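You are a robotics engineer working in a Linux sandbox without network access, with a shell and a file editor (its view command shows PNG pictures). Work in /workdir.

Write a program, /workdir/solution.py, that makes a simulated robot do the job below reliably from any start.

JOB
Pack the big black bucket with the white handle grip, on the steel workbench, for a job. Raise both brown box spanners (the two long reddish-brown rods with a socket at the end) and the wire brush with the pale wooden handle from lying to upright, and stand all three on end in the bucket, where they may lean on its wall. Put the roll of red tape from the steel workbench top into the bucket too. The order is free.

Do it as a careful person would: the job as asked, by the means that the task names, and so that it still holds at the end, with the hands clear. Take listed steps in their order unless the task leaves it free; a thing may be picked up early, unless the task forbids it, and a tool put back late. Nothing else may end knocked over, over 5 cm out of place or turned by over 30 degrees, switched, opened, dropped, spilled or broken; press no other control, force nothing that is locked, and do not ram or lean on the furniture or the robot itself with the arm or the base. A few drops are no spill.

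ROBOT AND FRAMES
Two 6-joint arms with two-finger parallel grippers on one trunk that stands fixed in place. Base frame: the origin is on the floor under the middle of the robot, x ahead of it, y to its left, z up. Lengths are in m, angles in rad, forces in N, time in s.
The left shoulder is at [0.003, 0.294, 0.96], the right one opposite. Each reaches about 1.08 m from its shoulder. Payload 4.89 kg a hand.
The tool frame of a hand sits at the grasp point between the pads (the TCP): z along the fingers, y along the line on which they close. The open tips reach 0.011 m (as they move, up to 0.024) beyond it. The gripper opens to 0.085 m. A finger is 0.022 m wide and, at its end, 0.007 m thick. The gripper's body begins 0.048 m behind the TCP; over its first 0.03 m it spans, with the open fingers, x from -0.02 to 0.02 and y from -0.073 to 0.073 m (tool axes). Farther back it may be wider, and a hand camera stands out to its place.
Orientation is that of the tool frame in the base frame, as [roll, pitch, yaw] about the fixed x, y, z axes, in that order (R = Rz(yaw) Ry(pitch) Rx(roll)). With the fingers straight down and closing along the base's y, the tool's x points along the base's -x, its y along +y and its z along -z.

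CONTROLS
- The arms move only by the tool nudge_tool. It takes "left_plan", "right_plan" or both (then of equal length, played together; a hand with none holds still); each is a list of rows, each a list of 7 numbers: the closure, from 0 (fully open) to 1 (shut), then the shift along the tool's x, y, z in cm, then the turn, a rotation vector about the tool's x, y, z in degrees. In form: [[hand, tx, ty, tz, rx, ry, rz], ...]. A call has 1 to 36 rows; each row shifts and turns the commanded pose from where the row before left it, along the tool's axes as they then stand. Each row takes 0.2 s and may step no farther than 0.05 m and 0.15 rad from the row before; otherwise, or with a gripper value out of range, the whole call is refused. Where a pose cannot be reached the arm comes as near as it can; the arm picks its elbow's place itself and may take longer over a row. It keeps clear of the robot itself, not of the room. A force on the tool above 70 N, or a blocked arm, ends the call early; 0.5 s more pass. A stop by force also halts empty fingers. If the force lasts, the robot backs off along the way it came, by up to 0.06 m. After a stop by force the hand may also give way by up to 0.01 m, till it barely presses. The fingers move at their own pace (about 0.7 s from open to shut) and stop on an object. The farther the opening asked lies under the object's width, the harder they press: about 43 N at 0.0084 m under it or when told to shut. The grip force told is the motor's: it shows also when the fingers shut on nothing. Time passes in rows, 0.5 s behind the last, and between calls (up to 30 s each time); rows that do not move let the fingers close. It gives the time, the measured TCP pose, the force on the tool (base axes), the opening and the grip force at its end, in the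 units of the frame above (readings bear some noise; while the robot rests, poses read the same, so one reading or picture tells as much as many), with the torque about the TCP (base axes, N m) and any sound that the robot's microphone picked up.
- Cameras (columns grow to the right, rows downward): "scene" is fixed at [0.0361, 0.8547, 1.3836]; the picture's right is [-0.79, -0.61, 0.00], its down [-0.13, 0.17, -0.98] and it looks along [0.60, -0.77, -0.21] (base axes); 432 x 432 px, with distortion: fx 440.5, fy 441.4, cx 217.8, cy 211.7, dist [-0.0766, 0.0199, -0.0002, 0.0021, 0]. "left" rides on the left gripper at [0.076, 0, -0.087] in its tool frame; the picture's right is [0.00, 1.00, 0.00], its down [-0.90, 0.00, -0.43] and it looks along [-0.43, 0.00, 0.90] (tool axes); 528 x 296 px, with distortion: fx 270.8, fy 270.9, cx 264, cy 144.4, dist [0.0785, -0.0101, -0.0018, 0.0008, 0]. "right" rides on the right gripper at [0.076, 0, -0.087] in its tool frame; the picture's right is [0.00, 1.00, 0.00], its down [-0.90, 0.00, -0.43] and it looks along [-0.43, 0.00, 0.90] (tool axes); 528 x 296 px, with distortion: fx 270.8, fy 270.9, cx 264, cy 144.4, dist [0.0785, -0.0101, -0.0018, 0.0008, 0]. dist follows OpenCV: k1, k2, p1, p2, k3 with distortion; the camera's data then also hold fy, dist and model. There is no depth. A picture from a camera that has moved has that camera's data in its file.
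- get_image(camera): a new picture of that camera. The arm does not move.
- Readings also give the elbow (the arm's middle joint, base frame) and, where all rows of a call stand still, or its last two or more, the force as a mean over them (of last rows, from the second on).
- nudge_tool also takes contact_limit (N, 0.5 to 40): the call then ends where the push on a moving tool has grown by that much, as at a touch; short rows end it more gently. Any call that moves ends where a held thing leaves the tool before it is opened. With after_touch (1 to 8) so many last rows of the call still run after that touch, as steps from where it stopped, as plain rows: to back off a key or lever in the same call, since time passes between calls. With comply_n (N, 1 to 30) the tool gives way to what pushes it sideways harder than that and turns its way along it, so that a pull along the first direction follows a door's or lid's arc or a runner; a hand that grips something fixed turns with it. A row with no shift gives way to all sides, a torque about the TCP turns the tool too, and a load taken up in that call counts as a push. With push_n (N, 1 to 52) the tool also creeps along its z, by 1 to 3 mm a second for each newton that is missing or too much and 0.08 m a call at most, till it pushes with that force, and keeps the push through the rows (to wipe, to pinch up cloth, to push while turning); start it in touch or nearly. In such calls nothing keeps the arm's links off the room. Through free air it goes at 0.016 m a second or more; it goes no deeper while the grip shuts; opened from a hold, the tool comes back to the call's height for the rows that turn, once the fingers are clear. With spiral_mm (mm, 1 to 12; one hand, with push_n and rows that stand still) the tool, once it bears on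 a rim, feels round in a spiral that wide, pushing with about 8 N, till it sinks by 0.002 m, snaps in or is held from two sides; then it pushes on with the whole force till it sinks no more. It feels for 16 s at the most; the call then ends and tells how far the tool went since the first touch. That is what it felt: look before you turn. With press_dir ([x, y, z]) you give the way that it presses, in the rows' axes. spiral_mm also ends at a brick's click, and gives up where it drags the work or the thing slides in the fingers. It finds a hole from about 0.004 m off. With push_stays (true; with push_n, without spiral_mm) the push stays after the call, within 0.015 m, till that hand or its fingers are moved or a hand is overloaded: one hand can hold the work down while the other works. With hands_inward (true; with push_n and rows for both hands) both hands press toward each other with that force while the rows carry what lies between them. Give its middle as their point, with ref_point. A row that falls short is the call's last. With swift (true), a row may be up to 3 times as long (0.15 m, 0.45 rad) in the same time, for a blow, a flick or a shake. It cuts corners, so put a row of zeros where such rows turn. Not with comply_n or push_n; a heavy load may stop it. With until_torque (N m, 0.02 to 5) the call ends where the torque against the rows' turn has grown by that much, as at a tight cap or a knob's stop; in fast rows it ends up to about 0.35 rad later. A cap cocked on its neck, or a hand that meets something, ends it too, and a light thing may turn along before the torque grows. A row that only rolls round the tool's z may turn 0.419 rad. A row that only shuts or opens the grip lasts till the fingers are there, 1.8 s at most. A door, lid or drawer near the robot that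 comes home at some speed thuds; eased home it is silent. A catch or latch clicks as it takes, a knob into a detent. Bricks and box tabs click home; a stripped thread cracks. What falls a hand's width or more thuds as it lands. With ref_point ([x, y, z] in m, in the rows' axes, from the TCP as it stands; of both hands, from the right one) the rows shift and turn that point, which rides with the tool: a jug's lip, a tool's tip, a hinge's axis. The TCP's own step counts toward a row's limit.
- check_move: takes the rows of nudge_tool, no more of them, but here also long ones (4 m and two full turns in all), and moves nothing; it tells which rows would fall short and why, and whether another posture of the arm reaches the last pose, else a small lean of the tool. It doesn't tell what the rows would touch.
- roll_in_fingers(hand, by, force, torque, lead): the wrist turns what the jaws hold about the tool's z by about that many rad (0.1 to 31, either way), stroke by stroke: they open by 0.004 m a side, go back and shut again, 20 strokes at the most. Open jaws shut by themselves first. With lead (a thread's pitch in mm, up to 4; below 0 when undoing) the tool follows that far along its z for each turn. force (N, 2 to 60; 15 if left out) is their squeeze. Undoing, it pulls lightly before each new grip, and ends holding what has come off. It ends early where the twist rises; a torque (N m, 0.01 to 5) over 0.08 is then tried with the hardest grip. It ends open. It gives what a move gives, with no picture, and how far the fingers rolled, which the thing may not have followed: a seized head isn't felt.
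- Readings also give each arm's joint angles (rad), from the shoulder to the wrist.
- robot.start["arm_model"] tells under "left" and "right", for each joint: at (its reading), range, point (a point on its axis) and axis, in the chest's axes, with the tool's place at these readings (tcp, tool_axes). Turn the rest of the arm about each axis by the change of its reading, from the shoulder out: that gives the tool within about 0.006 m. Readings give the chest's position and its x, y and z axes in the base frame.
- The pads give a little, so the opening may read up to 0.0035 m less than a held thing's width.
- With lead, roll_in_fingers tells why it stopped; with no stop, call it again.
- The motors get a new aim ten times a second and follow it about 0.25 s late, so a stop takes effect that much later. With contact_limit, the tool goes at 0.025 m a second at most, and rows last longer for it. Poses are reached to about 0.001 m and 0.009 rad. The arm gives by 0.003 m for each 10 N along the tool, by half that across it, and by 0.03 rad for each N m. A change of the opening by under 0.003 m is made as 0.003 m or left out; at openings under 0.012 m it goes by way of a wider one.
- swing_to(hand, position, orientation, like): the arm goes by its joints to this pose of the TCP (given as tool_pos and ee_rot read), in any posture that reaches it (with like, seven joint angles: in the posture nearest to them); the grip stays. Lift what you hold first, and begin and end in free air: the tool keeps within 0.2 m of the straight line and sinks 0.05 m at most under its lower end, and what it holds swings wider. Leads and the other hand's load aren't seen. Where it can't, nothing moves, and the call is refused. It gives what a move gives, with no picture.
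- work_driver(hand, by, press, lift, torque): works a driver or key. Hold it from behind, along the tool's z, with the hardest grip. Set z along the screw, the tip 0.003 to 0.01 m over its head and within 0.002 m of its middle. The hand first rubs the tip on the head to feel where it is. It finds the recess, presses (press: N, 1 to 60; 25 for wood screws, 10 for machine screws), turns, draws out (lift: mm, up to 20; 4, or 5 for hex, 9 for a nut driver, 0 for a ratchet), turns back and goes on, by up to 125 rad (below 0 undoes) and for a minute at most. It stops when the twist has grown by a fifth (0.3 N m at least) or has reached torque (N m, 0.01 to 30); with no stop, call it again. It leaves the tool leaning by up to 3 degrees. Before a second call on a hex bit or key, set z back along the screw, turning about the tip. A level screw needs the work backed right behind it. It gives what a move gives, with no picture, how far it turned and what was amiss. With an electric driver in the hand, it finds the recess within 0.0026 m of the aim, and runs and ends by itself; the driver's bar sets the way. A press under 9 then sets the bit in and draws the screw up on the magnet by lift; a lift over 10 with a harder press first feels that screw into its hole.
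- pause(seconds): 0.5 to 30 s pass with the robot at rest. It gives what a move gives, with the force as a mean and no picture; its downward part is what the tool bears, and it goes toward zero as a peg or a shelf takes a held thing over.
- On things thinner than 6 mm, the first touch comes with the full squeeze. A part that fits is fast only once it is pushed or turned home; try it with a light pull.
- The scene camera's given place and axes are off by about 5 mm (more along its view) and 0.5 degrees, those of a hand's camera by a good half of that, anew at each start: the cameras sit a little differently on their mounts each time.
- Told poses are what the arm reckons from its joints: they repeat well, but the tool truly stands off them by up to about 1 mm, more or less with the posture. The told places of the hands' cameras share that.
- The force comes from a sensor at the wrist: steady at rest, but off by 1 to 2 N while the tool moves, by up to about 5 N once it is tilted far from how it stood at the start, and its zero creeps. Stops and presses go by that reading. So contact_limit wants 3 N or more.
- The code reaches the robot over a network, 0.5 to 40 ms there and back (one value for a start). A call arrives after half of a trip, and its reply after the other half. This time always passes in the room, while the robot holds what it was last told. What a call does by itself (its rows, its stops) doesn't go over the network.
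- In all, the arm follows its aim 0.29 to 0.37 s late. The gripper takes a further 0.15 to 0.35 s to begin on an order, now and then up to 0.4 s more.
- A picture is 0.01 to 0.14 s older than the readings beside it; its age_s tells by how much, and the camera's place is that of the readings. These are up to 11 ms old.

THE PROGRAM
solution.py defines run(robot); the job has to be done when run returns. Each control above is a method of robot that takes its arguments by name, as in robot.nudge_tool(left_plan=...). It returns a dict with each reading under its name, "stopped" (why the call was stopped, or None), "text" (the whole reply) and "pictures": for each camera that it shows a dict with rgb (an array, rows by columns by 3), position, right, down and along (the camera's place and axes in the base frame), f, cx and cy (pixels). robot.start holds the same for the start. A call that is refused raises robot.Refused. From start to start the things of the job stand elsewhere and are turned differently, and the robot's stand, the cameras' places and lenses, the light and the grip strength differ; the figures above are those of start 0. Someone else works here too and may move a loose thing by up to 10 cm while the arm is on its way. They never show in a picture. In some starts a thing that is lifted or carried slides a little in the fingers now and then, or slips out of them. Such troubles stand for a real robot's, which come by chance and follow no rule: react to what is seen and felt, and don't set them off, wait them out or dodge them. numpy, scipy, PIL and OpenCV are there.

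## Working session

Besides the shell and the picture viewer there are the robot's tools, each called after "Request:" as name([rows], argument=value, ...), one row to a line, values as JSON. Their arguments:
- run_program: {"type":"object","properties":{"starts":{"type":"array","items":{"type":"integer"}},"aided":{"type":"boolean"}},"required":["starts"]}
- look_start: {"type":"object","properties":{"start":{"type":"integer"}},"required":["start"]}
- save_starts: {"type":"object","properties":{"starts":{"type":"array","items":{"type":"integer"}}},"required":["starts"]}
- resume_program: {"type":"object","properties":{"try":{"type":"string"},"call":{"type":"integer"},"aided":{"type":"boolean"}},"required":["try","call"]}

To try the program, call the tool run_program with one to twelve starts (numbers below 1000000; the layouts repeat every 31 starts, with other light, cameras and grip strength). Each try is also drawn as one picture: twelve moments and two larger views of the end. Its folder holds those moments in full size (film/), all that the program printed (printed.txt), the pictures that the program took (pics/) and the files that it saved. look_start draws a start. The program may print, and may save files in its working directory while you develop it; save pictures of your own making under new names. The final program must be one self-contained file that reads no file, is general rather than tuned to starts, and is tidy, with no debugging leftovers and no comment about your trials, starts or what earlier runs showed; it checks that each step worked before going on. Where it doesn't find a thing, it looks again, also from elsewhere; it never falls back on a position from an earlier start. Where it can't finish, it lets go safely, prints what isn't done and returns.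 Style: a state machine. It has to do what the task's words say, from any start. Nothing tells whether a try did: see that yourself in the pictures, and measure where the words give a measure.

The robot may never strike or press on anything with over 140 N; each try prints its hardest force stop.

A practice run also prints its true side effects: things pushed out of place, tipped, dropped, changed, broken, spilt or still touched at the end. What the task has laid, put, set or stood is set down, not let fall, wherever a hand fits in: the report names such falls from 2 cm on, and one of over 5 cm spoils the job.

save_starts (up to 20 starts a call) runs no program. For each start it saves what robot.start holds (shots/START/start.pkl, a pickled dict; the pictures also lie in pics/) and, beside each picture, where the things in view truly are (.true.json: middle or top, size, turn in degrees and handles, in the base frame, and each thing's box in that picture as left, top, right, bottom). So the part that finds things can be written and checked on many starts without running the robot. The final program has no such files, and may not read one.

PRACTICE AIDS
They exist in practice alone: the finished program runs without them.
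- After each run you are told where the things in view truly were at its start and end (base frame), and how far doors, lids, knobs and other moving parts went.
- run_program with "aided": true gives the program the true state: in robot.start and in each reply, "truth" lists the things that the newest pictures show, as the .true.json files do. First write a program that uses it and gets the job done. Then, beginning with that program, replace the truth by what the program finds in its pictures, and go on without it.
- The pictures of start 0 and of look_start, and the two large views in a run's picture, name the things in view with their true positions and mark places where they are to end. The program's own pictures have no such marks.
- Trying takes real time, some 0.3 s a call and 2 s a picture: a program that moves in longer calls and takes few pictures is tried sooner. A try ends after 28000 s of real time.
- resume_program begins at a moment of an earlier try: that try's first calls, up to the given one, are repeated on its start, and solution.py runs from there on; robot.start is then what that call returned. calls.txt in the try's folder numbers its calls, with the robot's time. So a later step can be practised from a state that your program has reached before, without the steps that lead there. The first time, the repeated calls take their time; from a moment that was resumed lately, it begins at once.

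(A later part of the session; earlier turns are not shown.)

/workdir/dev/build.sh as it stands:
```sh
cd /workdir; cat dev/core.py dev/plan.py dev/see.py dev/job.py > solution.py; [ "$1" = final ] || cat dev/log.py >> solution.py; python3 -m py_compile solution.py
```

```bash
cd /workdir; sh dev/build.sh; sed -n 11,50p runs/022_start110/log.txt | cut -c1-170
```

```text
[9 77s] == survey
[16 90s] look_for ['tape (0.813 0.214) 0 s0.67']
[16 90s] look_for ['spanner (0.811 -0.413) 90 s0.71', 'spanner (0.808 -0.081) 91 s0.62']
[16 90s] look_for ['brush (0.681 -0.141) 54 s0.85']
[16 90s] == choose
[16 90s] plan right tape (0.813 0.214) 0 s0.67 [ 0.813  0.214  0.875 90.    45.   ] place 0.0 open 0.08 room 0.023 fingers 0.011 -> tape (0.710 -0.220) 0 s0.67
[16 90s] == approach
[19 99s] find_again over tape (0.813 0.215) 0 s0.76 [-0.  1.]
[19 99s] look_for ['tape (0.813 0.215) 0 s0.76']
[19 99s] == grip
[21 108s] find_again close tape (0.814 0.215) 0 s0.87 [ 1. -0.]
[23 113s] open_to width 0.0583 at [ 0.815  0.216  0.875 90.037 45.206]
[23 113s] == relay
   .. touch 27 stopped in row 10 (right hand): the force on the tool change [0.7093, -0.2198, 0.8815] [-0.4, 1.2, -0.3]
      T 30 tape [0.709, -0.222, 0.859] yaw -136.0 tilt 0 [0.85, 0.869]
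[30 129s] find_again over tape (0.709 -0.221) 0 s0.82 [-1. -1.]
[30 129s] == approach
[34 138s] find_again over tape (0.707 -0.223) 0 s0.67 [-2. -2.]
[34 138s] look_for ['tape (0.708 -0.224) 0 s0.67']
[34 138s] == grip
[36 145s] find_again close tape (0.712 -0.225) 0 s0.65 [ 4. -2.]
[38 150s] open_to width 0.0576 at [  0.712  -0.225   0.875 134.592 -13.923]
[38 150s] == carry
[39 153s] way_in [  0.69    0.339   0.891 153.     20.5  ] room 0.005
   !! call 40 stopped in row 12 (left hand): the held thing left the tool; [0.6733, 0.215, 1.2074] [-0.2, 0.0, -0.2]
   ~~ call 40 ['heard: thud']
Setback: stopped in row 12 (left hand): the held thing left the tool; the commanded pose is now the measured one
[40 156s] == recover
[42 159s] == inspect
[45 165s] find_bucket [0.7095 0.3613] 0.64
[48 176s] find_bucket [0.7128 0.3606] 0.61
[48 176s] tape [-0.021, 0.06, 0.871] 0.03
[48 176s] == survey
[55 187s] look_for ['tape (0.718 0.092) 0 s0.67']
[55 187s] look_for ['spanner (0.811 -0.419) 90 s0.68', 'spanner (0.808 -0.081) 91 s0.65']
[55 187s] look_for ['brush (0.681 -0.142) 54 s0.85']
[55 187s] == choose
[55 187s] plan right tape (0.718 0.092) 0 s0.67 [  0.718   0.092   0.875 120.     45.   ] place 0.0 open 0.08 room 0.082 fingers 0.042 -> tape (0.740 -0.189) 0 s0.67
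[55 187s] == approach
[58 194s] find_again over tape (0.717 0.093) 0 s0.86 [-1.  0.]
```

```bash
cd /workdir && wc -l dev/core.py dev/plan.py dev/see.py dev/job.py && ls runs | tail -20
```

```text
  185 dev/core.py
  233 dev/plan.py
  418 dev/see.py
  537 dev/job.py
 1373 total
017_start109
017_start110
017_start111
017_start113
018_start110
019_start110
020_start110
021_start112
021_start114
021_start115
021_start116
021_start117
021_start118
021_start119
021_start120
021_start121
021_start122
021_start123
021_start141
022_start110
```

```bash
cd /workdir && cat runs/022_start110/log.txt | cut -c1-220 | head -150
```

```text
[0 0s] == locate_bucket
      T 2 spanner [0.81, -0.415, 0.865] yaw -90.0 tilt 0 [0.849, 0.881]
      T 2 bucket [0.71, 0.36, 0.982] yaw -90.0 tilt 0 [0.85, 1.115]
      T 2 spanner [0.81, -0.085, 0.865] yaw -90.0 tilt 0 [0.849, 0.881]
      T 2 brush [0.682, -0.139, 0.87] yaw 53.0 tilt 0 [0.85, 0.89]
      T 2 tape [0.815, 0.215, 0.859] yaw -142.0 tilt 0 [0.85, 0.869]
[2 54s] find_bucket [0.7098 0.3564] 0.48
[2 54s] == inspect
[6 67s] find_bucket [0.7097 0.3608] 0.63
[9 77s] find_bucket [0.7137 0.3596] 0.56
[9 77s] == survey
[16 90s] look_for ['tape (0.813 0.214) 0 s0.67']
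[16 90s] look_for ['spanner (0.811 -0.413) 90 s0.71', 'spanner (0.808 -0.081) 91 s0.62']
[16 90s] look_for ['brush (0.681 -0.141) 54 s0.85']
[16 90s] == choose
[16 90s] plan right tape (0.813 0.214) 0 s0.67 [ 0.813  0.214  0.875 90.    45.   ] place 0.0 open 0.08 room 0.023 fingers 0.011 -> tape (0.710 -0.220) 0 s0.67
[16 90s] == approach
[19 99s] find_again over tape (0.813 0.215) 0 s0.76 [-0.  1.]
[19 99s] look_for ['tape (0.813 0.215) 0 s0.76']
[19 99s] == grip
[21 108s] find_again close tape (0.814 0.215) 0 s0.87 [ 1. -0.]
[23 113s] open_to width 0.0583 at [ 0.815  0.216  0.875 90.037 45.206]
[23 113s] == relay
   .. touch 27 stopped in row 10 (right hand): the force on the tool change [0.7093, -0.2198, 0.8815] [-0.4, 1.2, -0.3]
      T 30 tape [0.709, -0.222, 0.859] yaw -136.0 tilt 0 [0.85, 0.869]
[30 129s] find_again over tape (0.709 -0.221) 0 s0.82 [-1. -1.]
[30 129s] == approach
[34 138s] find_again over tape (0.707 -0.223) 0 s0.67 [-2. -2.]
[34 138s] look_for ['tape (0.708 -0.224) 0 s0.67']
[34 138s] == grip
[36 145s] find_again close tape (0.712 -0.225) 0 s0.65 [ 4. -2.]
[38 150s] open_to width 0.0576 at [  0.712  -0.225   0.875 134.592 -13.923]
[38 150s] == carry
[39 153s] way_in [  0.69    0.339   0.891 153.     20.5  ] room 0.005
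   !! call 40 stopped in row 12 (left hand): the held thing left the tool; [0.6733, 0.215, 1.2074] [-0.2, 0.0, -0.2]
   ~~ call 40 ['heard: thud']
Setback: stopped in row 12 (left hand): the held thing left the tool; the commanded pose is now the measured one
[40 156s] == recover
[42 159s] == inspect
[45 165s] find_bucket [0.7095 0.3613] 0.64
[48 176s] find_bucket [0.7128 0.3606] 0.61
[48 176s] tape [-0.021, 0.06, 0.871] 0.03
[48 176s] == survey
[55 187s] look_for ['tape (0.718 0.092) 0 s0.67']
[55 187s] look_for ['spanner (0.811 -0.419) 90 s0.68', 'spanner (0.808 -0.081) 91 s0.65']
[55 187s] look_for ['brush (0.681 -0.142) 54 s0.85']
[55 187s] == choose
[55 187s] plan right tape (0.718 0.092) 0 s0.67 [  0.718   0.092   0.875 120.     45.   ] place 0.0 open 0.08 room 0.082 fingers 0.042 -> tape (0.740 -0.189) 0 s0.67
[55 187s] == approach
[58 194s] find_again over tape (0.717 0.093) 0 s0.86 [-1.  0.]
[58 194s] look_for ['tape (0.717 0.093) 0 s0.86']
[58 194s] == grip
[60 200s] find_again close tape (0.717 0.093) 0 s0.90 [0. 0.]
[62 206s] open_to width 0.0583 at [  0.718   0.093   0.875 120.329  45.321]
[62 206s] == relay
   !! call 64 stopped in row 6 (right hand): the held thing left the tool; [0.7286, -0.0563, 0.9597] [-0.9, 0.7, 0.5]
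   ~~ call 64 ['heard: thud']
Setback: stopped in row 6 (right hand): the held thing left the tool; the commanded pose is now the measured one
[64 209s] == recover
[67 214s] == survey
[73 221s] look_for ['tape (0.726 0.007) 0 s0.66']
[73 221s] look_for ['spanner (0.811 -0.413) 90 s0.71', 'spanner (0.808 -0.083) 91 s0.65']
[73 221s] look_for ['brush (0.681 -0.141) 54 s0.85']
[73 221s] == choose
[73 221s] plan left tape (0.726 0.007) 0 s0.66 [  0.726   0.007   0.875 270.    -14.   ] place 0.0 open 0.08 room 0.039 fingers 0.022 -> None
[73 221s] == approach
[77 232s] find_again over tape (0.728 0.009) 0 s0.77 [2. 2.]
[77 232s] look_for ['tape (0.728 0.009) 0 s0.76']
[77 232s] == grip
[79 239s] find_again close tape (0.729 0.012) 0 s0.69 [0. 3.]
[81 244s] open_to width 0.0576 at [  0.729   0.012   0.875 269.839 -14.037]
[81 244s] == carry
[82 246s] way_in [  0.689   0.34    0.891 153.     20.5  ] room 0.005
[83 251s] == insert
[83 251s] way_in [  0.689   0.34    0.891 153.     20.5  ] room 0.005
   .. touch 85 stopped in row 31 (left hand): the force on the tool changed [0.6912, 0.339, 0.8889] [-0.5, -0.7, -0.1]
[85 266s] == release
[87 272s] == inspect
      T 90 tape [0.677, 0.347, 0.863] yaw -27.0 tilt 180 [0.854, 0.873]
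[90 278s] find_bucket [0.7097 0.3621] 0.64
[93 288s] find_bucket [0.7123 0.3614] 0.58
[93 288s] tape [-0.033, -0.012, 0.871] 1.00
[93 288s] == survey
[100 302s] look_for ['spanner (0.811 -0.419) 90 s0.68', 'spanner (0.811 -0.082) 89 s0.62']
[100 302s] look_for ['brush (0.681 -0.142) 54 s0.85']
[100 302s] == choose
[100 302s] plan right spanner (0.811 -0.082) 89 s0.62 [  0.811  -0.082   0.879 269.     20.   ] place 0.0 open 0.044 room 0.066 fingers 0.023 -> spanner (0.725 -0.338) 90 s0.62
[100 302s] == approach
[103 309s] find_again over spanner (0.811 -0.079) 90 s0.83 [0. 3.]
[103 309s] look_for ['spanner (0.811 -0.080) 90 s0.83']
[103 309s] == grip
[105 316s] find_again close spanner (0.811 -0.079) 90 s0.87 [0. 0.]
[107 321s] open_to width 0.0184 at [  0.811  -0.079   0.88  270.212  19.996]
[107 321s] == relay
      T 110 spanner [0.725, -0.345, 0.948] yaw -90.0 tilt 1 [0.932, 0.965]
[110 325s] sit_in_hand 2 fit 0.90 [-1.  0.  4.]
   .. touch 112 stopped in row 10 (right hand): the force on the tool change [0.7243, -0.3385, 0.8798] [0.4, 0.6, -0.6]
      T 115 spanner [0.724, -0.345, 0.865] yaw -90.0 tilt 0 [0.849, 0.881]
[115 334s] find_again over spanner (0.726 -0.338) 90 s0.80 [1. 1.]
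[115 334s] == approach
[119 345s] find_again over spanner (0.728 -0.349) 90 s0.85 [  2. -11.]
[119 345s] look_for ['spanner (0.813 -0.415) 90 s0.88', 'spanner (0.727 -0.348) 90 s0.85']
[119 345s] == grip
[121 352s] find_again close spanner (0.727 -0.349) 90 s0.90 [-1.  0.]
[123 358s] open_to width 0.0184 at [  0.727  -0.324   0.879 270.189  39.764]
[123 358s] == carry
      T 125 spanner [0.7, -0.315, 1.055] yaw -90.0 tilt 1 [1.039, 1.071]
[125 361s] sit_in_hand 2 fit 0.79 [-0.  0.  0.]
[125 361s] way_in [  0.747   0.299   1.036 120.    -36.   ] room 0.021
[126 368s] == insert
      T 127 spanner [0.692, 0.351, 1.341] yaw 120.0 tilt 86 [1.186, 1.497]
[127 368s] sit_in_hand 0 fit 0.83 [-6.  0.  8.]
[127 368s] way_in [  0.747   0.299   1.036 120.    -36.   ] room 0.021
      T 129 spanner [0.729, 0.33, 1.144] yaw 121.0 tilt 83 [0.988, 1.299]
[129 377s] sit_in_hand -4 fit 0.83 [-2.  0.  5.]
   .. touch 130 stopped in row 17 (left hand): the force on the tool changed [0.7456, 0.2999, 1.0324] [0.8, 0.0, -3.0]
[130 384s] == release
[132 388s] == inspect
      T 135 spanner [0.753, 0.286, 1.007] yaw 119.0 tilt 74 [0.854, 1.16]
[135 394s] find_bucket [0.7102 0.3621] 0.66
[138 404s] find_bucket [0.7135 0.3609] 0.62
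[138 404s] tape [-0.033, -0.012, 0.871] 1.00
[138 404s] rod spanner [[0.017, -0.044, 0.86], [0.07, -0.122, 1.149]] 0.85
[138 404s] == survey
[145 416s] look_for ['spanner (0.812 -0.414) 90 s0.76']
[145 416s] look_for ['brush (0.681 -0.142) 54 s0.85']
[145 416s] == choose
[145 416s] plan right spanner (0.812 -0.414) 90 s0.76 [ 0.812 -0.414  0.879 90.2   20.   ] place 0.0 open 0.044 room 0.268 fingers 0.025 -> spanner (0.755 -0.308) 90 s0.76
[145 416s] == approach
[148 423s] find_again over spanner (0.810 -0.416) 90 s0.86 [-2. -2.]
[148 423s] look_for ['spanner (0.809 -0.416) 90 s0.85']
[148 423s] == grip
[150 429s] find_again close spanner (0.810 -0.416) 91 s0.85 [0. 0.]
[152 434s] open_to width 0.0184 at [ 0.809 -0.415  0.879 91.031 19.71 ]
[152 434s] == relay
   !! call 153 stopped in row 4 (right hand): the held thing left the tool; [0.8094, -0.4158, 0.9644] [0.4, 0.8, 0.3]
   ~~ call 153 ['heard: thud']
Setback: stopped in row 4 (right hand): the held thing left the tool; the commanded pose is now the measured one
[153 435s] == recover
[156 439s] == survey
      T 158 spanner [0.86, -0.416, 0.865] yaw -90.0 tilt 180 [0.849, 0.881]
[162 447s] look_for ['spanner (0.862 -0.412) 89 s0.68']
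[162 447s] look_for ['brush (0.681 -0.141) 54 s0.85']
[162 447s] == choose
[162 447s] plan right spanner (0.862 -0.412) 89 s0.68 [  0.862  -0.412   0.879 268.6    20.   ] place 0.0 open 0.044 room 0.140 fingers 0.016 -> spanner (0.755 -0.308) 90 s0.68
[162 447s] == approach
[165 453s] find_again over spanner (0.861 -0.410) 90 s0.79 [-2.  2.]
[165 453s] look_for ['spanner (0.861 -0.410) 90 s0.81']
[165 453s] == grip
[167 460s] find_again close spanner (0.861 -0.410) 90 s0.86 [0. 0.]
```

```bash
cd /workdir && grep -n -E "Setback|!!" runs/022_start110/log.txt | cut -c1-200; tail -5 runs/022_start110/log.txt | cut -c1-200
```

```text
35:   !! call 40 stopped in row 12 (left hand): the held thing left the tool; [0.6733, 0.215, 1.2074] [-0.2, 0.0, -0.2]
37:Setback: stopped in row 12 (left hand): the held thing left the tool; the commanded pose is now the measured one
56:   !! call 64 stopped in row 6 (right hand): the held thing left the tool; [0.7286, -0.0563, 0.9597] [-0.9, 0.7, 0.5]
58:Setback: stopped in row 6 (right hand): the held thing left the tool; the commanded pose is now the measured one
136:   !! call 153 stopped in row 4 (right hand): the held thing left the tool; [0.8094, -0.4158, 0.9644] [0.4, 0.8, 0.3]
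138:Setback: stopped in row 4 (right hand): the held thing left the tool; the commanded pose is now the measured one
152:Setback: the fingers met something at the spanner at (0.86, -0.41)
194:Setback: the fingers met something at the spanner at (0.86, -0.41)
207:   !! call 229 stopped in row 5 (right hand): the held thing left the tool; [0.8599, -0.4345, 0.9587] [-0.7, 0.0, -0.3]
208:Setback: stopped in row 5 (right hand): the held thing left the tool; the commanded pose is now the measured one
221:   !! call 246 stopped in row 5 (right hand): the held thing left the tool; [0.8606, -0.435, 0.9755] [0.4, -0.3, -0.1]
222:Setback: stopped in row 5 (right hand): the held thing left the tool; the commanded pose is now the measured one
234:Setback: the fingers met something at the spanner at (0.86, -0.42)
246:Setback: the fingers met something at the spanner at (0.86, -0.41)
259:   !! call 291 stopped in row 5 (right hand): the held thing left the tool; [0.8577, -0.3953, 0.9584] [-0.3, 1.0, -0.4]
260:Setback: stopped in row 5 (right hand): the held thing left the tool; the commanded pose is now the measured one
[339 821s] rod brush [[0.004, 0.067, 0.859], [-0.001, 0.077, 1.12]] 0.83
[339 821s] rod spanner [[0.084, -0.013, 0.86], [0.133, -0.017, 1.16]] 0.96
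[339 821s] rod spanner [[0.052, -0.078, 0.86], [0.063, -0.116, 1.161]] 0.93
[339 821s] == finish
Done: the tape lies in the bucket, and the brush and both spanners stand in it.
```

```bash
cd /workdir && cat dev/core.py dev/plan.py
```

```text
from collections import Counter
from dataclasses import dataclass, replace
from itertools import product

import cv2
import numpy as np
from scipy.spatial.transform import Rotation

UP = np.array([0.0, 0.0, 1.0])

# The bench and the things, in m.
BENCH = 0.85
FLOOR = BENCH + 0.004          # the bucket's inner bottom
RIM = BENCH + 0.265
CLUTTER = BENCH + 0.14         # loose things on the bench are no higher
FLOOR_RADIUS = 0.100
RIM_RADIUS = 0.126             # inside the rim
OPENING = 0.085


def flat(heading):
    """The level unit vector at a heading (degrees)."""
    a = np.radians(heading)
    return np.stack([np.cos(a), np.sin(a), np.zeros_like(a)], -1)


def heading_of(v):
    return float(np.degrees(np.arctan2(v[1], v[0])) % 360)


def pose(position, heading, tilt):
    """A tool pose: the camera's side faces the heading, and the fingers are
    tilted from straight down toward that side. The jaws always close level."""
    return np.array([*position, heading, tilt], float)


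def shifted(p, by):
    return p + np.array([*by, 0.0, 0.0])


def axes_of(poses):
    """The tool's x, y, z as columns, for one pose or many."""
    side, t = flat(poses[..., 3]), np.radians(poses[..., 4:5])
    x = np.cos(t) * side + np.sin(t) * UP
    z = np.sin(t) * side - np.cos(t) * UP
    return np.stack([x, np.cross(z, x), z], -1)


def sample(ways, step=0.04, turn=6.5):
    """Poses along a way, no farther apart than step (m) and turn (degrees)."""
    out = [ways[0]]
    for a, b in zip(ways[:-1], ways[1:]):
        d = b - a
        n = int(np.ceil(max(np.linalg.norm(d[:3]) / step, np.linalg.norm(d[3:]) / turn, 1)))
        out += [a + d * (i + 1) / n for i in range(n)]
    return np.array(out)


def segment_distance(points, a, b):
    t = np.clip((points - a) @ (b - a) / ((b - a) @ (b - a)), 0, 1)
    return np.linalg.norm(points - a - t[..., None] * (b - a), axis=-1)


def bucket_distance(points, centre):
    """How far points are from the bucket's wall, rim and handle."""
    rz = np.stack([np.linalg.norm(points[..., :2] - centre[:2], axis=-1), points[..., 2]], -1)
    wall = segment_distance(rz, np.array([FLOOR_RADIUS + 0.002, BENCH]),
                            np.array([RIM_RADIUS + 0.002, RIM - 0.002])) - 0.002
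    lip = np.linalg.norm(rz - [0.143, RIM - 0.017], axis=-1) - 0.016
    return np.minimum(wall, lip)


def hand_spheres(width):
    """Spheres (x, y, z, radius in the tool frame) that cover the hand."""
    tip = 0.024 - 0.013 * (width / OPENING) ** 2.5
    spheres = [(0, 0, -0.07, 0.028), (0.083, 0, -0.098, 0.024), (-0.04, 0, -0.102, 0.026)]
    spheres += [(0, 0, z, 0.04) for z in (-0.12, -0.15, -0.18, -0.21, -0.242, -0.262)]
    for s in (-1, 1):
        spheres += [(x, s * (width / 2 + 0.005), tip - 0.005, 0.006) for x in (-0.006, 0.006)]
        spheres += [(0, s * (width / 2 + 0.005), tip - 0.025, 0.012),
                    (0, s * (width / 2 + 0.016), tip - 0.052, 0.018),
                    (0, s * 0.054, -0.072, 0.02)]
    return np.array(spheres)


class Arm:
    """One arm: its geometry, its readings and its moves."""

    def __init__(self, robot, name):
        self.robot, self.name, self.reading = robot, name, robot.start
        model = robot.start["arm_model"][name]
        points, axes = np.array(model["point"]), np.array(model["axis"])
        self.base = points[0] + robot.start["chest position"]
        across = (points - points[0]) @ axes[1]
        in_plane = points - across[:, None] * axes[1]
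        self.upper = np.linalg.norm(in_plane[3] - in_plane[1])
        self.fore = np.linalg.norm(in_plane[4] - in_plane[3])
        self.fore_offset, self.wrist_offset = across[4], across[5]
        self.wrist_link = abs((points[6] - points[5]) @ axes[5])
        self.hand_length = (model["tcp"] - points[5]) @ np.array(model["tool_axes"][2])
        self.closure = 0.0
        self.pose = pose(self.position, heading_of(self.axes[:, 0]), 0)

    @property
    def position(self):
        return np.array(self.reading[self.name + "_tool_pos"])

    @property
    def axes(self):
        return Rotation.from_euler("xyz", self.reading[self.name + "_ee_rot"]).as_matrix()

    @property
    def width(self):
        return self.reading[self.name + "_gripper_width"]

    def body(self, poses, width):
        """Spheres that cover hand, wrist and forearm at these poses, and how far within reach each pose is."""
        frames, tcp = axes_of(poses), poses[:, :3]
        z = frames[..., 2]
        wrist = tcp - self.hand_length * z
        out = wrist - self.base
        span = np.maximum(np.linalg.norm(out[:, :2], axis=1), 0.2)
        swing = np.degrees(np.arctan2(out[:, 1], out[:, 0]) - np.arcsin(self.wrist_offset / span))
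        ahead, left = flat(swing), flat(swing + 90)
        link = np.cross(z, left)
        bend = np.linalg.norm(link, axis=1, keepdims=True)
        link /= np.maximum(bend, 1e-6)
        corner = wrist - self.wrist_link * link
        end = corner + (self.fore_offset - self.wrist_offset) * left
        r, h = ((end - self.base) * ahead).sum(1), end[:, 2] - self.base[2]
        reach = np.hypot(r, h)
        cosine = (self.upper ** 2 + reach ** 2 - self.fore ** 2) / (2 * self.upper * reach)
        lift = (np.arctan2(h, r) + np.arccos(np.clip(cosine, -1, 1)))[:, None]
        elbow = self.base + self.fore_offset * left + self.upper * (np.cos(lift) * ahead + np.sin(lift) * UP)
        roll = np.arctan2((frames[..., 1] * link).sum(1), -(frames[..., 0] * link).sum(1))
        slack = np.min([self.upper + self.fore - 0.01 - reach, reach - 0.3,
                        0.1 * (2.85 - np.abs(roll)), 0.1 * (bend[:, 0] - 0.3)], 0)
        hand = hand_spheres(width)
        links = [wrist + (corner - wrist) * t for t in (0.33, 0.67, 1)]
        links += [corner + (end - corner) * t for t in np.linspace(0.2, 1.16, 6)]
        links += [end + (elbow - end) * t for t in np.linspace(0.06, 1, 14)]
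        centres = np.concatenate([tcp[:, None] + hand[:, :3] @ frames.transpose(0, 2, 1), np.stack(links, 1)], 1)
        return centres, np.r_[hand[:, 3], np.full(len(links), 0.041)], slack

    def within_reach(self, p):
        """The pose, drawn in toward the arm's base as far as is needed to reach it with ease."""
        inward = 0.01 * flat(heading_of(self.base - p[:3]))
        options = np.array([shifted(p, steps * inward) for steps in range(30)])
        return options[np.argmax(self.body(options, 0)[2] > 0.008)]

    def play(self, rows, **options):
        """Run rows, in as many calls as they need; returns why they were stopped, if so."""
        for i in range(0, len(rows), 36):
            plan = [[float(v) for v in row] for row in rows[i:i + 36]]
            self.reading = self.robot.nudge_tool(**{self.name + "_plan": plan}, **options)
            if self.reading["stopped"]:
                return self.reading["stopped"]
        return None

    def move(self, *ways, step=0.04, turn=6.5, **options):
        """Follow the ways; returns whether the last one was reached."""
        poses = sample([self.pose, *ways], step, turn)[1:]
        position, frame, rows = self.position, self.axes, []
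        for p, goal in zip(poses, axes_of(poses)):
            spin = Rotation.from_matrix(frame.T @ goal).as_rotvec(degrees=True)
            rows.append([self.closure, *(100 * frame.T @ (p[:3] - position)), *spin])
            position, frame = p[:3], goal
        self.stopped = self.play(rows, **options)
        x = self.axes[:, 0]
        heading = heading_of(np.cross(self.axes[:, 1], -UP))
        heading += 360 * round((poses[np.argmin(np.linalg.norm(poses[:, :3] - self.position, axis=1))][3] - heading) / 360)
        self.pose = pose(self.position, heading, np.degrees(np.arctan2(x[2], x @ flat(heading))))
        miss = self.pose - ways[-1]
        return not self.stopped and np.linalg.norm(miss[:3]) < 0.006 and np.abs(miss[3:]).max() < 3

    def rest(self):
        self.play([[self.closure, 0, 0, 0, 0, 0, 0]])

    def open_to(self, width):
        self.closure = float(np.clip(1 - width / OPENING, 0, 1))
        self.rest()

    def look(self):
        picture = self.robot.get_image(camera=self.name)["pictures"][self.name]
        return View(picture, self.position, self.axes, self.width)


@dataclass(frozen=True)
class Shape:
    """A thing as it may lie on the bench, in m. Along a rod, places count from its middle toward its foot."""

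    kind: str
    length: float
    outline: tuple      # places and half-widths, seen from above
    face: float         # the height of what is seen of it
    level: float        # the height of the part that is gripped
    rise: float         # of the TCP over that part
    openings: tuple     # to come with: the usual one, and one for tight places
    widths: tuple       # the least and the largest opening that holds it
    to_carry: tuple = (0.0,)    # places to grip it, the best first
    to_raise: float = 0.0
    tilt: float = 0.0           # the best one of the fingers to carry it, in degrees
    lean: float = 0.0           # in the bucket, in degrees

    @property
    def radius(self):
        return max(self.outline[1])


TAPE = Shape("tape", 0.0, ((0.0,), (0.029,)), 0.017, 0.0095, 0.0155, (0.08, 0.074), (0.05, 0.064))
TAPE_ON_EDGE = replace(TAPE, face=0.029, level=0.029, rise=0.006)     # its heading is that of its axis
SPANNER = Shape("spanner", 0.31, ((-0.112, -0.108, 0.108, 0.112), (0.015, 0.0089, 0.0089, 0.015)),
                0.016, 0.015, 0.014, (0.044, 0.032), (0.012, 0.036), (0.0, -0.02, 0.02, -0.04, 0.04), -0.025, 20, 14)
BRUSH = Shape("brush", 0.266, ((-0.13, -0.015, 0.01), (0.012, 0.0097, 0.015)),
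              0.037, 0.033, 0.008, (0.05, 0.034), (0.009, 0.036), (-0.028, -0.05, 0.03, -0.07), -0.05, 20, 17)
BRUSH_ON_BACK = replace(BRUSH, face=0.013, level=0.007, rise=0.0205, to_raise=-0.04, tilt=5)
BRUSH_ON_SIDE = replace(BRUSH, outline=((0.0, 0.012), (0.007, 0.03)), face=0.024, level=0.015, rise=0.014,
                        openings=(0.044, 0.03), to_carry=(-0.028, -0.05, -0.07))
ROD_TILT = 40       # of the fingers toward a rod's foot when it is taken up to be raised
TAPE_TILT = -14


class Thing:
    """A thing on the bench: its middle and, if it is a rod, the heading of its foot."""

    def __init__(self, shape, centre, heading=0.0, score=1.0, template=None):
        self.shape, self.kind, self.heading, self.score, self.template = shape, shape.kind, heading % 360, score, template
        self.centre = np.array([centre[0], centre[1], BENCH + shape.level])

    def at(self, centre, heading):
        return Thing(self.shape, centre, heading, self.score, self.template)

    def line(self):
        return self.centre + np.linspace(-0.5, 0.5, 15)[:, None] * self.shape.length * flat(self.heading)

    def distance(self, points):
        """From its outline, seen from above."""
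        offset = (points - self.centre) * [1, 1, 0]
        if self.kind == "tape":
            return np.linalg.norm(offset, axis=-1) - self.shape.radius
        along, across = offset @ flat(self.heading), offset @ flat(self.heading + 90)
        beyond = np.abs(along) - self.shape.length / 2
        beside = np.abs(across) - np.interp(along, *self.shape.outline)
        return np.where(beyond > 0, np.hypot(beyond, np.maximum(beside, 0)), beside)

    def __str__(self):
        return "%s at (%.2f, %.2f)" % (self.kind, *self.centre[:2])


class Grasp:
    """How a hand takes a thing, and how the thing then lies in the tool frame.

    back: the camera faces away from the thing's heading. place: where the fingers are, along the thing."""

    def __init__(self, arm, thing, back, tilt, place, opening):
        self.arm, self.thing, self.shape = arm, thing, thing.shape
        self.back, self.place, self.opening = back, place, opening
        spot = thing.centre + place * flat(thing.heading) + self.shape.rise * UP
        self.pose = pose(spot, (thing.heading + back) % 360, tilt)
        self.centre = (thing.centre - spot) @ axes_of(self.pose)
        self.slant = tilt       # of a rod, from the tool's x toward its z
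        self.near = shifted(self.pose, 0.05 * UP)
        self.lifted = shifted(self.pose, 0.085 * UP)
        self.over = shifted(self.pose, 0.19 * UP)
        self.room = -1.0

    def of(self, thing, room):
        """The same grasp of the thing where it lies now."""
        return Grasp(self.arm, thing, self.back, self.pose[4], self.place, self.opening).choose_approach(room)

    def laying(self, thing, room):
        """The grasp that lays the thing there: as level as the arm can hold it, the way it sits in the hand now."""
        for tilt in np.linspace(self.slant, self.pose[4], 4):
            target = Grasp(self.arm, thing, self.back, tilt, self.place, self.opening)
            if target.choose_approach(room).room > 0.012 or tilt == self.pose[4]:
                return target

    @property
    def forward(self):
        return np.array([np.cos(np.radians(self.slant)), 0, np.sin(np.radians(self.slant))])

    def ends(self):
        """The end on the camera's side, then the other one."""
        return self.centre + np.outer([0.5, -0.5], self.forward) * self.shape.length

    def spheres(self, poses):
        return poses[:, None, :3] + np.linspace(*self.ends(), 14) @ axes_of(poses).transpose(0, 2, 1)

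    def fingers(self):
        """Points on the outer sides of the open fingers, at their tips and at their roots."""
        points = [(x, s * (self.opening / 2 + y), z) for s in (-1, 1) for x in (-0.011, 0.011)
                  for y, z in ((0.001, 0.02), (0.007, 0.02), (0.009, -0.005))]
        return self.pose[:3] + np.array(points) @ axes_of(self.pose).T

    def choose_approach(self, room):
        """Come from above, or at a slant where that leaves more room."""
        inward, back = flat(heading_of(self.arm.base - self.pose[:3])), -axes_of(self.pose)[:, 2]
        away = flat(heading_of(self.pose[:3] - room.bucket))
        for side in (0 * UP, 0.04 * inward, 0.08 * inward, 0.04 * away, 0.2 * (back - back[2] * UP)):
            over = shifted(self.pose, side + 0.19 * UP)
            gap = min(room.clearance(self.arm, [over, self.near, self.pose], self.opening),
                      room.clearance(self.arm, [over, self.near], 0, self) + 0.005)
            if min(gap, 0.04) > min(self.room, 0.04) + 0.003:
                self.room, self.over = gap, over
            if gap > 0.04:
                break
        return self


class Room:
    """What the arms keep clear of: the bucket and what stands in it."""

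    def __init__(self, bucket):
        self.bucket = bucket
        self.standing = []      # the rods' feet and tops, from the bucket's middle
        self.tape = None        # the tape's middle, likewise

    def gaps(self, arm, poses, width, held=None, aloft=False):
        """The room at each pose. One near the end of the arm's reach has little, one beyond it none.

        aloft: on a quick way, which stays over the clutter and gives rods, held or standing, a wide berth."""
        centres, radii, slack = arm.body(poses, width)
        berth = 0.035 if aloft else 0.0
        room = bucket_distance(centres, self.bucket)
        if held:
            load = held.spheres(poses)
            centres = np.concatenate([centres, load], 1)
            radii = np.r_[radii, np.full(load.shape[1], held.shape.radius)]
            room = np.concatenate([room, bucket_distance(load, self.bucket) - berth * (held.shape is not TAPE)], 1)
        for foot, top in self.standing:
            room = np.minimum(room, segment_distance(centres, self.bucket + foot, self.bucket + top) - 0.014 - berth)
        if aloft:
            room = np.minimum(room, centres[..., 2] - CLUTTER)
        return np.minimum((room - radii).min(1), 0.01 + 4 * slack)

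    def clearance(self, arm, ways, width, held=None, aloft=False):
        """The least room along a way."""
        return float(self.gaps(arm, sample(ways, 0.02, 4), width, held, aloft).min())

    def route(self, arm, start, goal, held=None):
        """Waypoints through free air, over whatever lies on the bench, or None.

        Two waypoints are drawn at random again and again, each time around the best ones so far.
        The tape is kept level if that can be done."""
        def cost(vias):
            ends = np.broadcast_to(np.array([start, goal]), vias.shape)
            corners = np.concatenate([ends[:, :1], vias, ends[:, 1:]], 1)
            legs = np.diff(corners, axis=1)
            poses = (corners[:, :-1, None] + legs[:, :, None] * np.linspace(0.04, 0.96, 12)[:, None]).reshape(-1, 5)
            tight = np.maximum(0.05 - self.gaps(arm, poses, arm.width, held, aloft=True), 0) / 0.02
            if held:
                tight += np.maximum(self.bucket[0] - 0.05 - poses[:, 0], 0) / 0.06
            length = np.linalg.norm(legs * [1, 1, 1, 0.002, 0.003], axis=-1)
            return ((1 + (tight ** 3).reshape(*length.shape, -1).mean(-1)) * (length + 0.03)).sum(1)

        if self.clearance(arm, [start, goal], arm.width, held, aloft=True) > 0.04:
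            return [goal]
        needed = min(self.gaps(arm, np.array([start, goal]), arm.width, held, aloft=True).min() - 0.005, 0.015)
        random = np.random.default_rng(0)
        for boldness in (1, 1.5, 2):
            best = start + np.array([[0.3], [0.7]]) * (goal - start)
            spread = boldness * np.array([0.06, 0.08, 0.07, 30, 0 if held and held.shape is TAPE and boldness < 2 else 20])
            for _ in range(9):
                vias = best + spread * random.normal(size=(70, 2, 5))
                vias[0] = best
                vias = vias[np.argsort(cost(vias))[:10]]
                best, spread = vias[0], 0.5 * spread + 0.4 * vias.std(0)
            if self.clearance(arm, [start, *best, goal], arm.width, held, aloft=True) > needed:
                return [*best, goal]
        return None

    def grasps(self, arm, thing, packing):
        """The grasps that this arm can make. packing: ones that serve to put the thing in the bucket."""
        shape = thing.shape
        if shape is TAPE_ON_EDGE:
            options = [(back, t, 0.0) for back in (0, 180) for t in (48, 36, 15, -15, -28)]
        elif shape is TAPE:
            options = [(h, t, 0.0) for h in range(30, 331, 15) for t in ((TAPE_TILT,) if packing else (0, 15, -15, 28, -28, 45))]
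        elif packing:
            options = [(0, ROD_TILT, shape.to_raise)] + [(180, ROD_TILT, -shape.to_raise)] * (thing.kind == "spanner")
        else:
            options = [(back, t, place) for back in (0, 180) for t in (5, 20, 35) for place in shape.to_carry]
        grasps = [Grasp(arm, thing, *option, shape.openings[0]).choose_approach(self) for option in options]
        roomy = [grasp for grasp in grasps if grasp.room > 0.012]
        return roomy if roomy or packing else [grasp for grasp in grasps if grasp.room > 0.002]

    def tape_way(self, grasp):
        """Poses that bring the tape in level and put its low edge on the bucket's bottom with the most room, and that room."""
        options = []
        for tilt, heading, dx, dy in product((19, 20.5, 22), (145, 153, 161), (-0.034, -0.03, -0.026), (-0.021, -0.017, -0.013)):
            slope = np.radians(tilt - grasp.slant)
            level = FLOOR + TAPE.radius * np.sin(slope) + TAPE.level * np.cos(slope)
            end = pose(self.bucket + [dx, dy, level], heading, tilt)
            end = shifted(end, -axes_of(end) @ grasp.centre)
            ways = [pose(self.bucket + [-0.04, -0.02, RIM + 0.075], heading, t) for t in (grasp.slant, tilt)] + [shifted(end, 0.1 * UP), end]
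            options.append((ways, self.clearance(grasp.arm, ways, 0.07)))
        return max(options, key=lambda option: option[1])

    def rod_way(self, grasp, side, lean):
        """Poses that bring a rod in over the rim and stand it leaning toward the wall
        on this side (a heading), and the room that they leave."""
        def at(foot, angle, heading=side + 180):
            p = pose(foot, heading, grasp.slant - 90 + angle)
            return shifted(p, -axes_of(p) @ grasp.ends()[0])

        base = self.bucket + (FLOOR + 0.004) * UP
        out = RIM_RADIUS - 0.019 - (RIM - FLOOR) * np.tan(np.radians(lean))
        spot = base + out * flat(side)
        inside = [at(base + (out - 0.03) * flat(side) + 0.13 * UP, lean - 6),
                  at(spot + 0.06 * UP - 0.004 * flat(side), lean - 3), at(spot, lean)]
        entries = [at(self.bucket + [-0.03, 0, RIM + 0.07], 4, 180 + share * side) for share in (1, 0.6, 0.3)]
        rooms = [min(self.clearance(grasp.arm, [entry, *inside[:2]], 0.025, grasp), 0.02) for entry in entries]
        room = min(max(rooms), self.clearance(grasp.arm, inside[1:], grasp.opening))
        if self.tape is not None:
            room = min(room, np.linalg.norm((spot - self.bucket - self.tape)[:2]) - 0.038)
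        for foot, _ in self.standing:
            room = min(room, np.linalg.norm((spot - self.bucket - foot)[:2]) - 0.028)
        return [entries[np.argmax(rooms)], *inside], room
```

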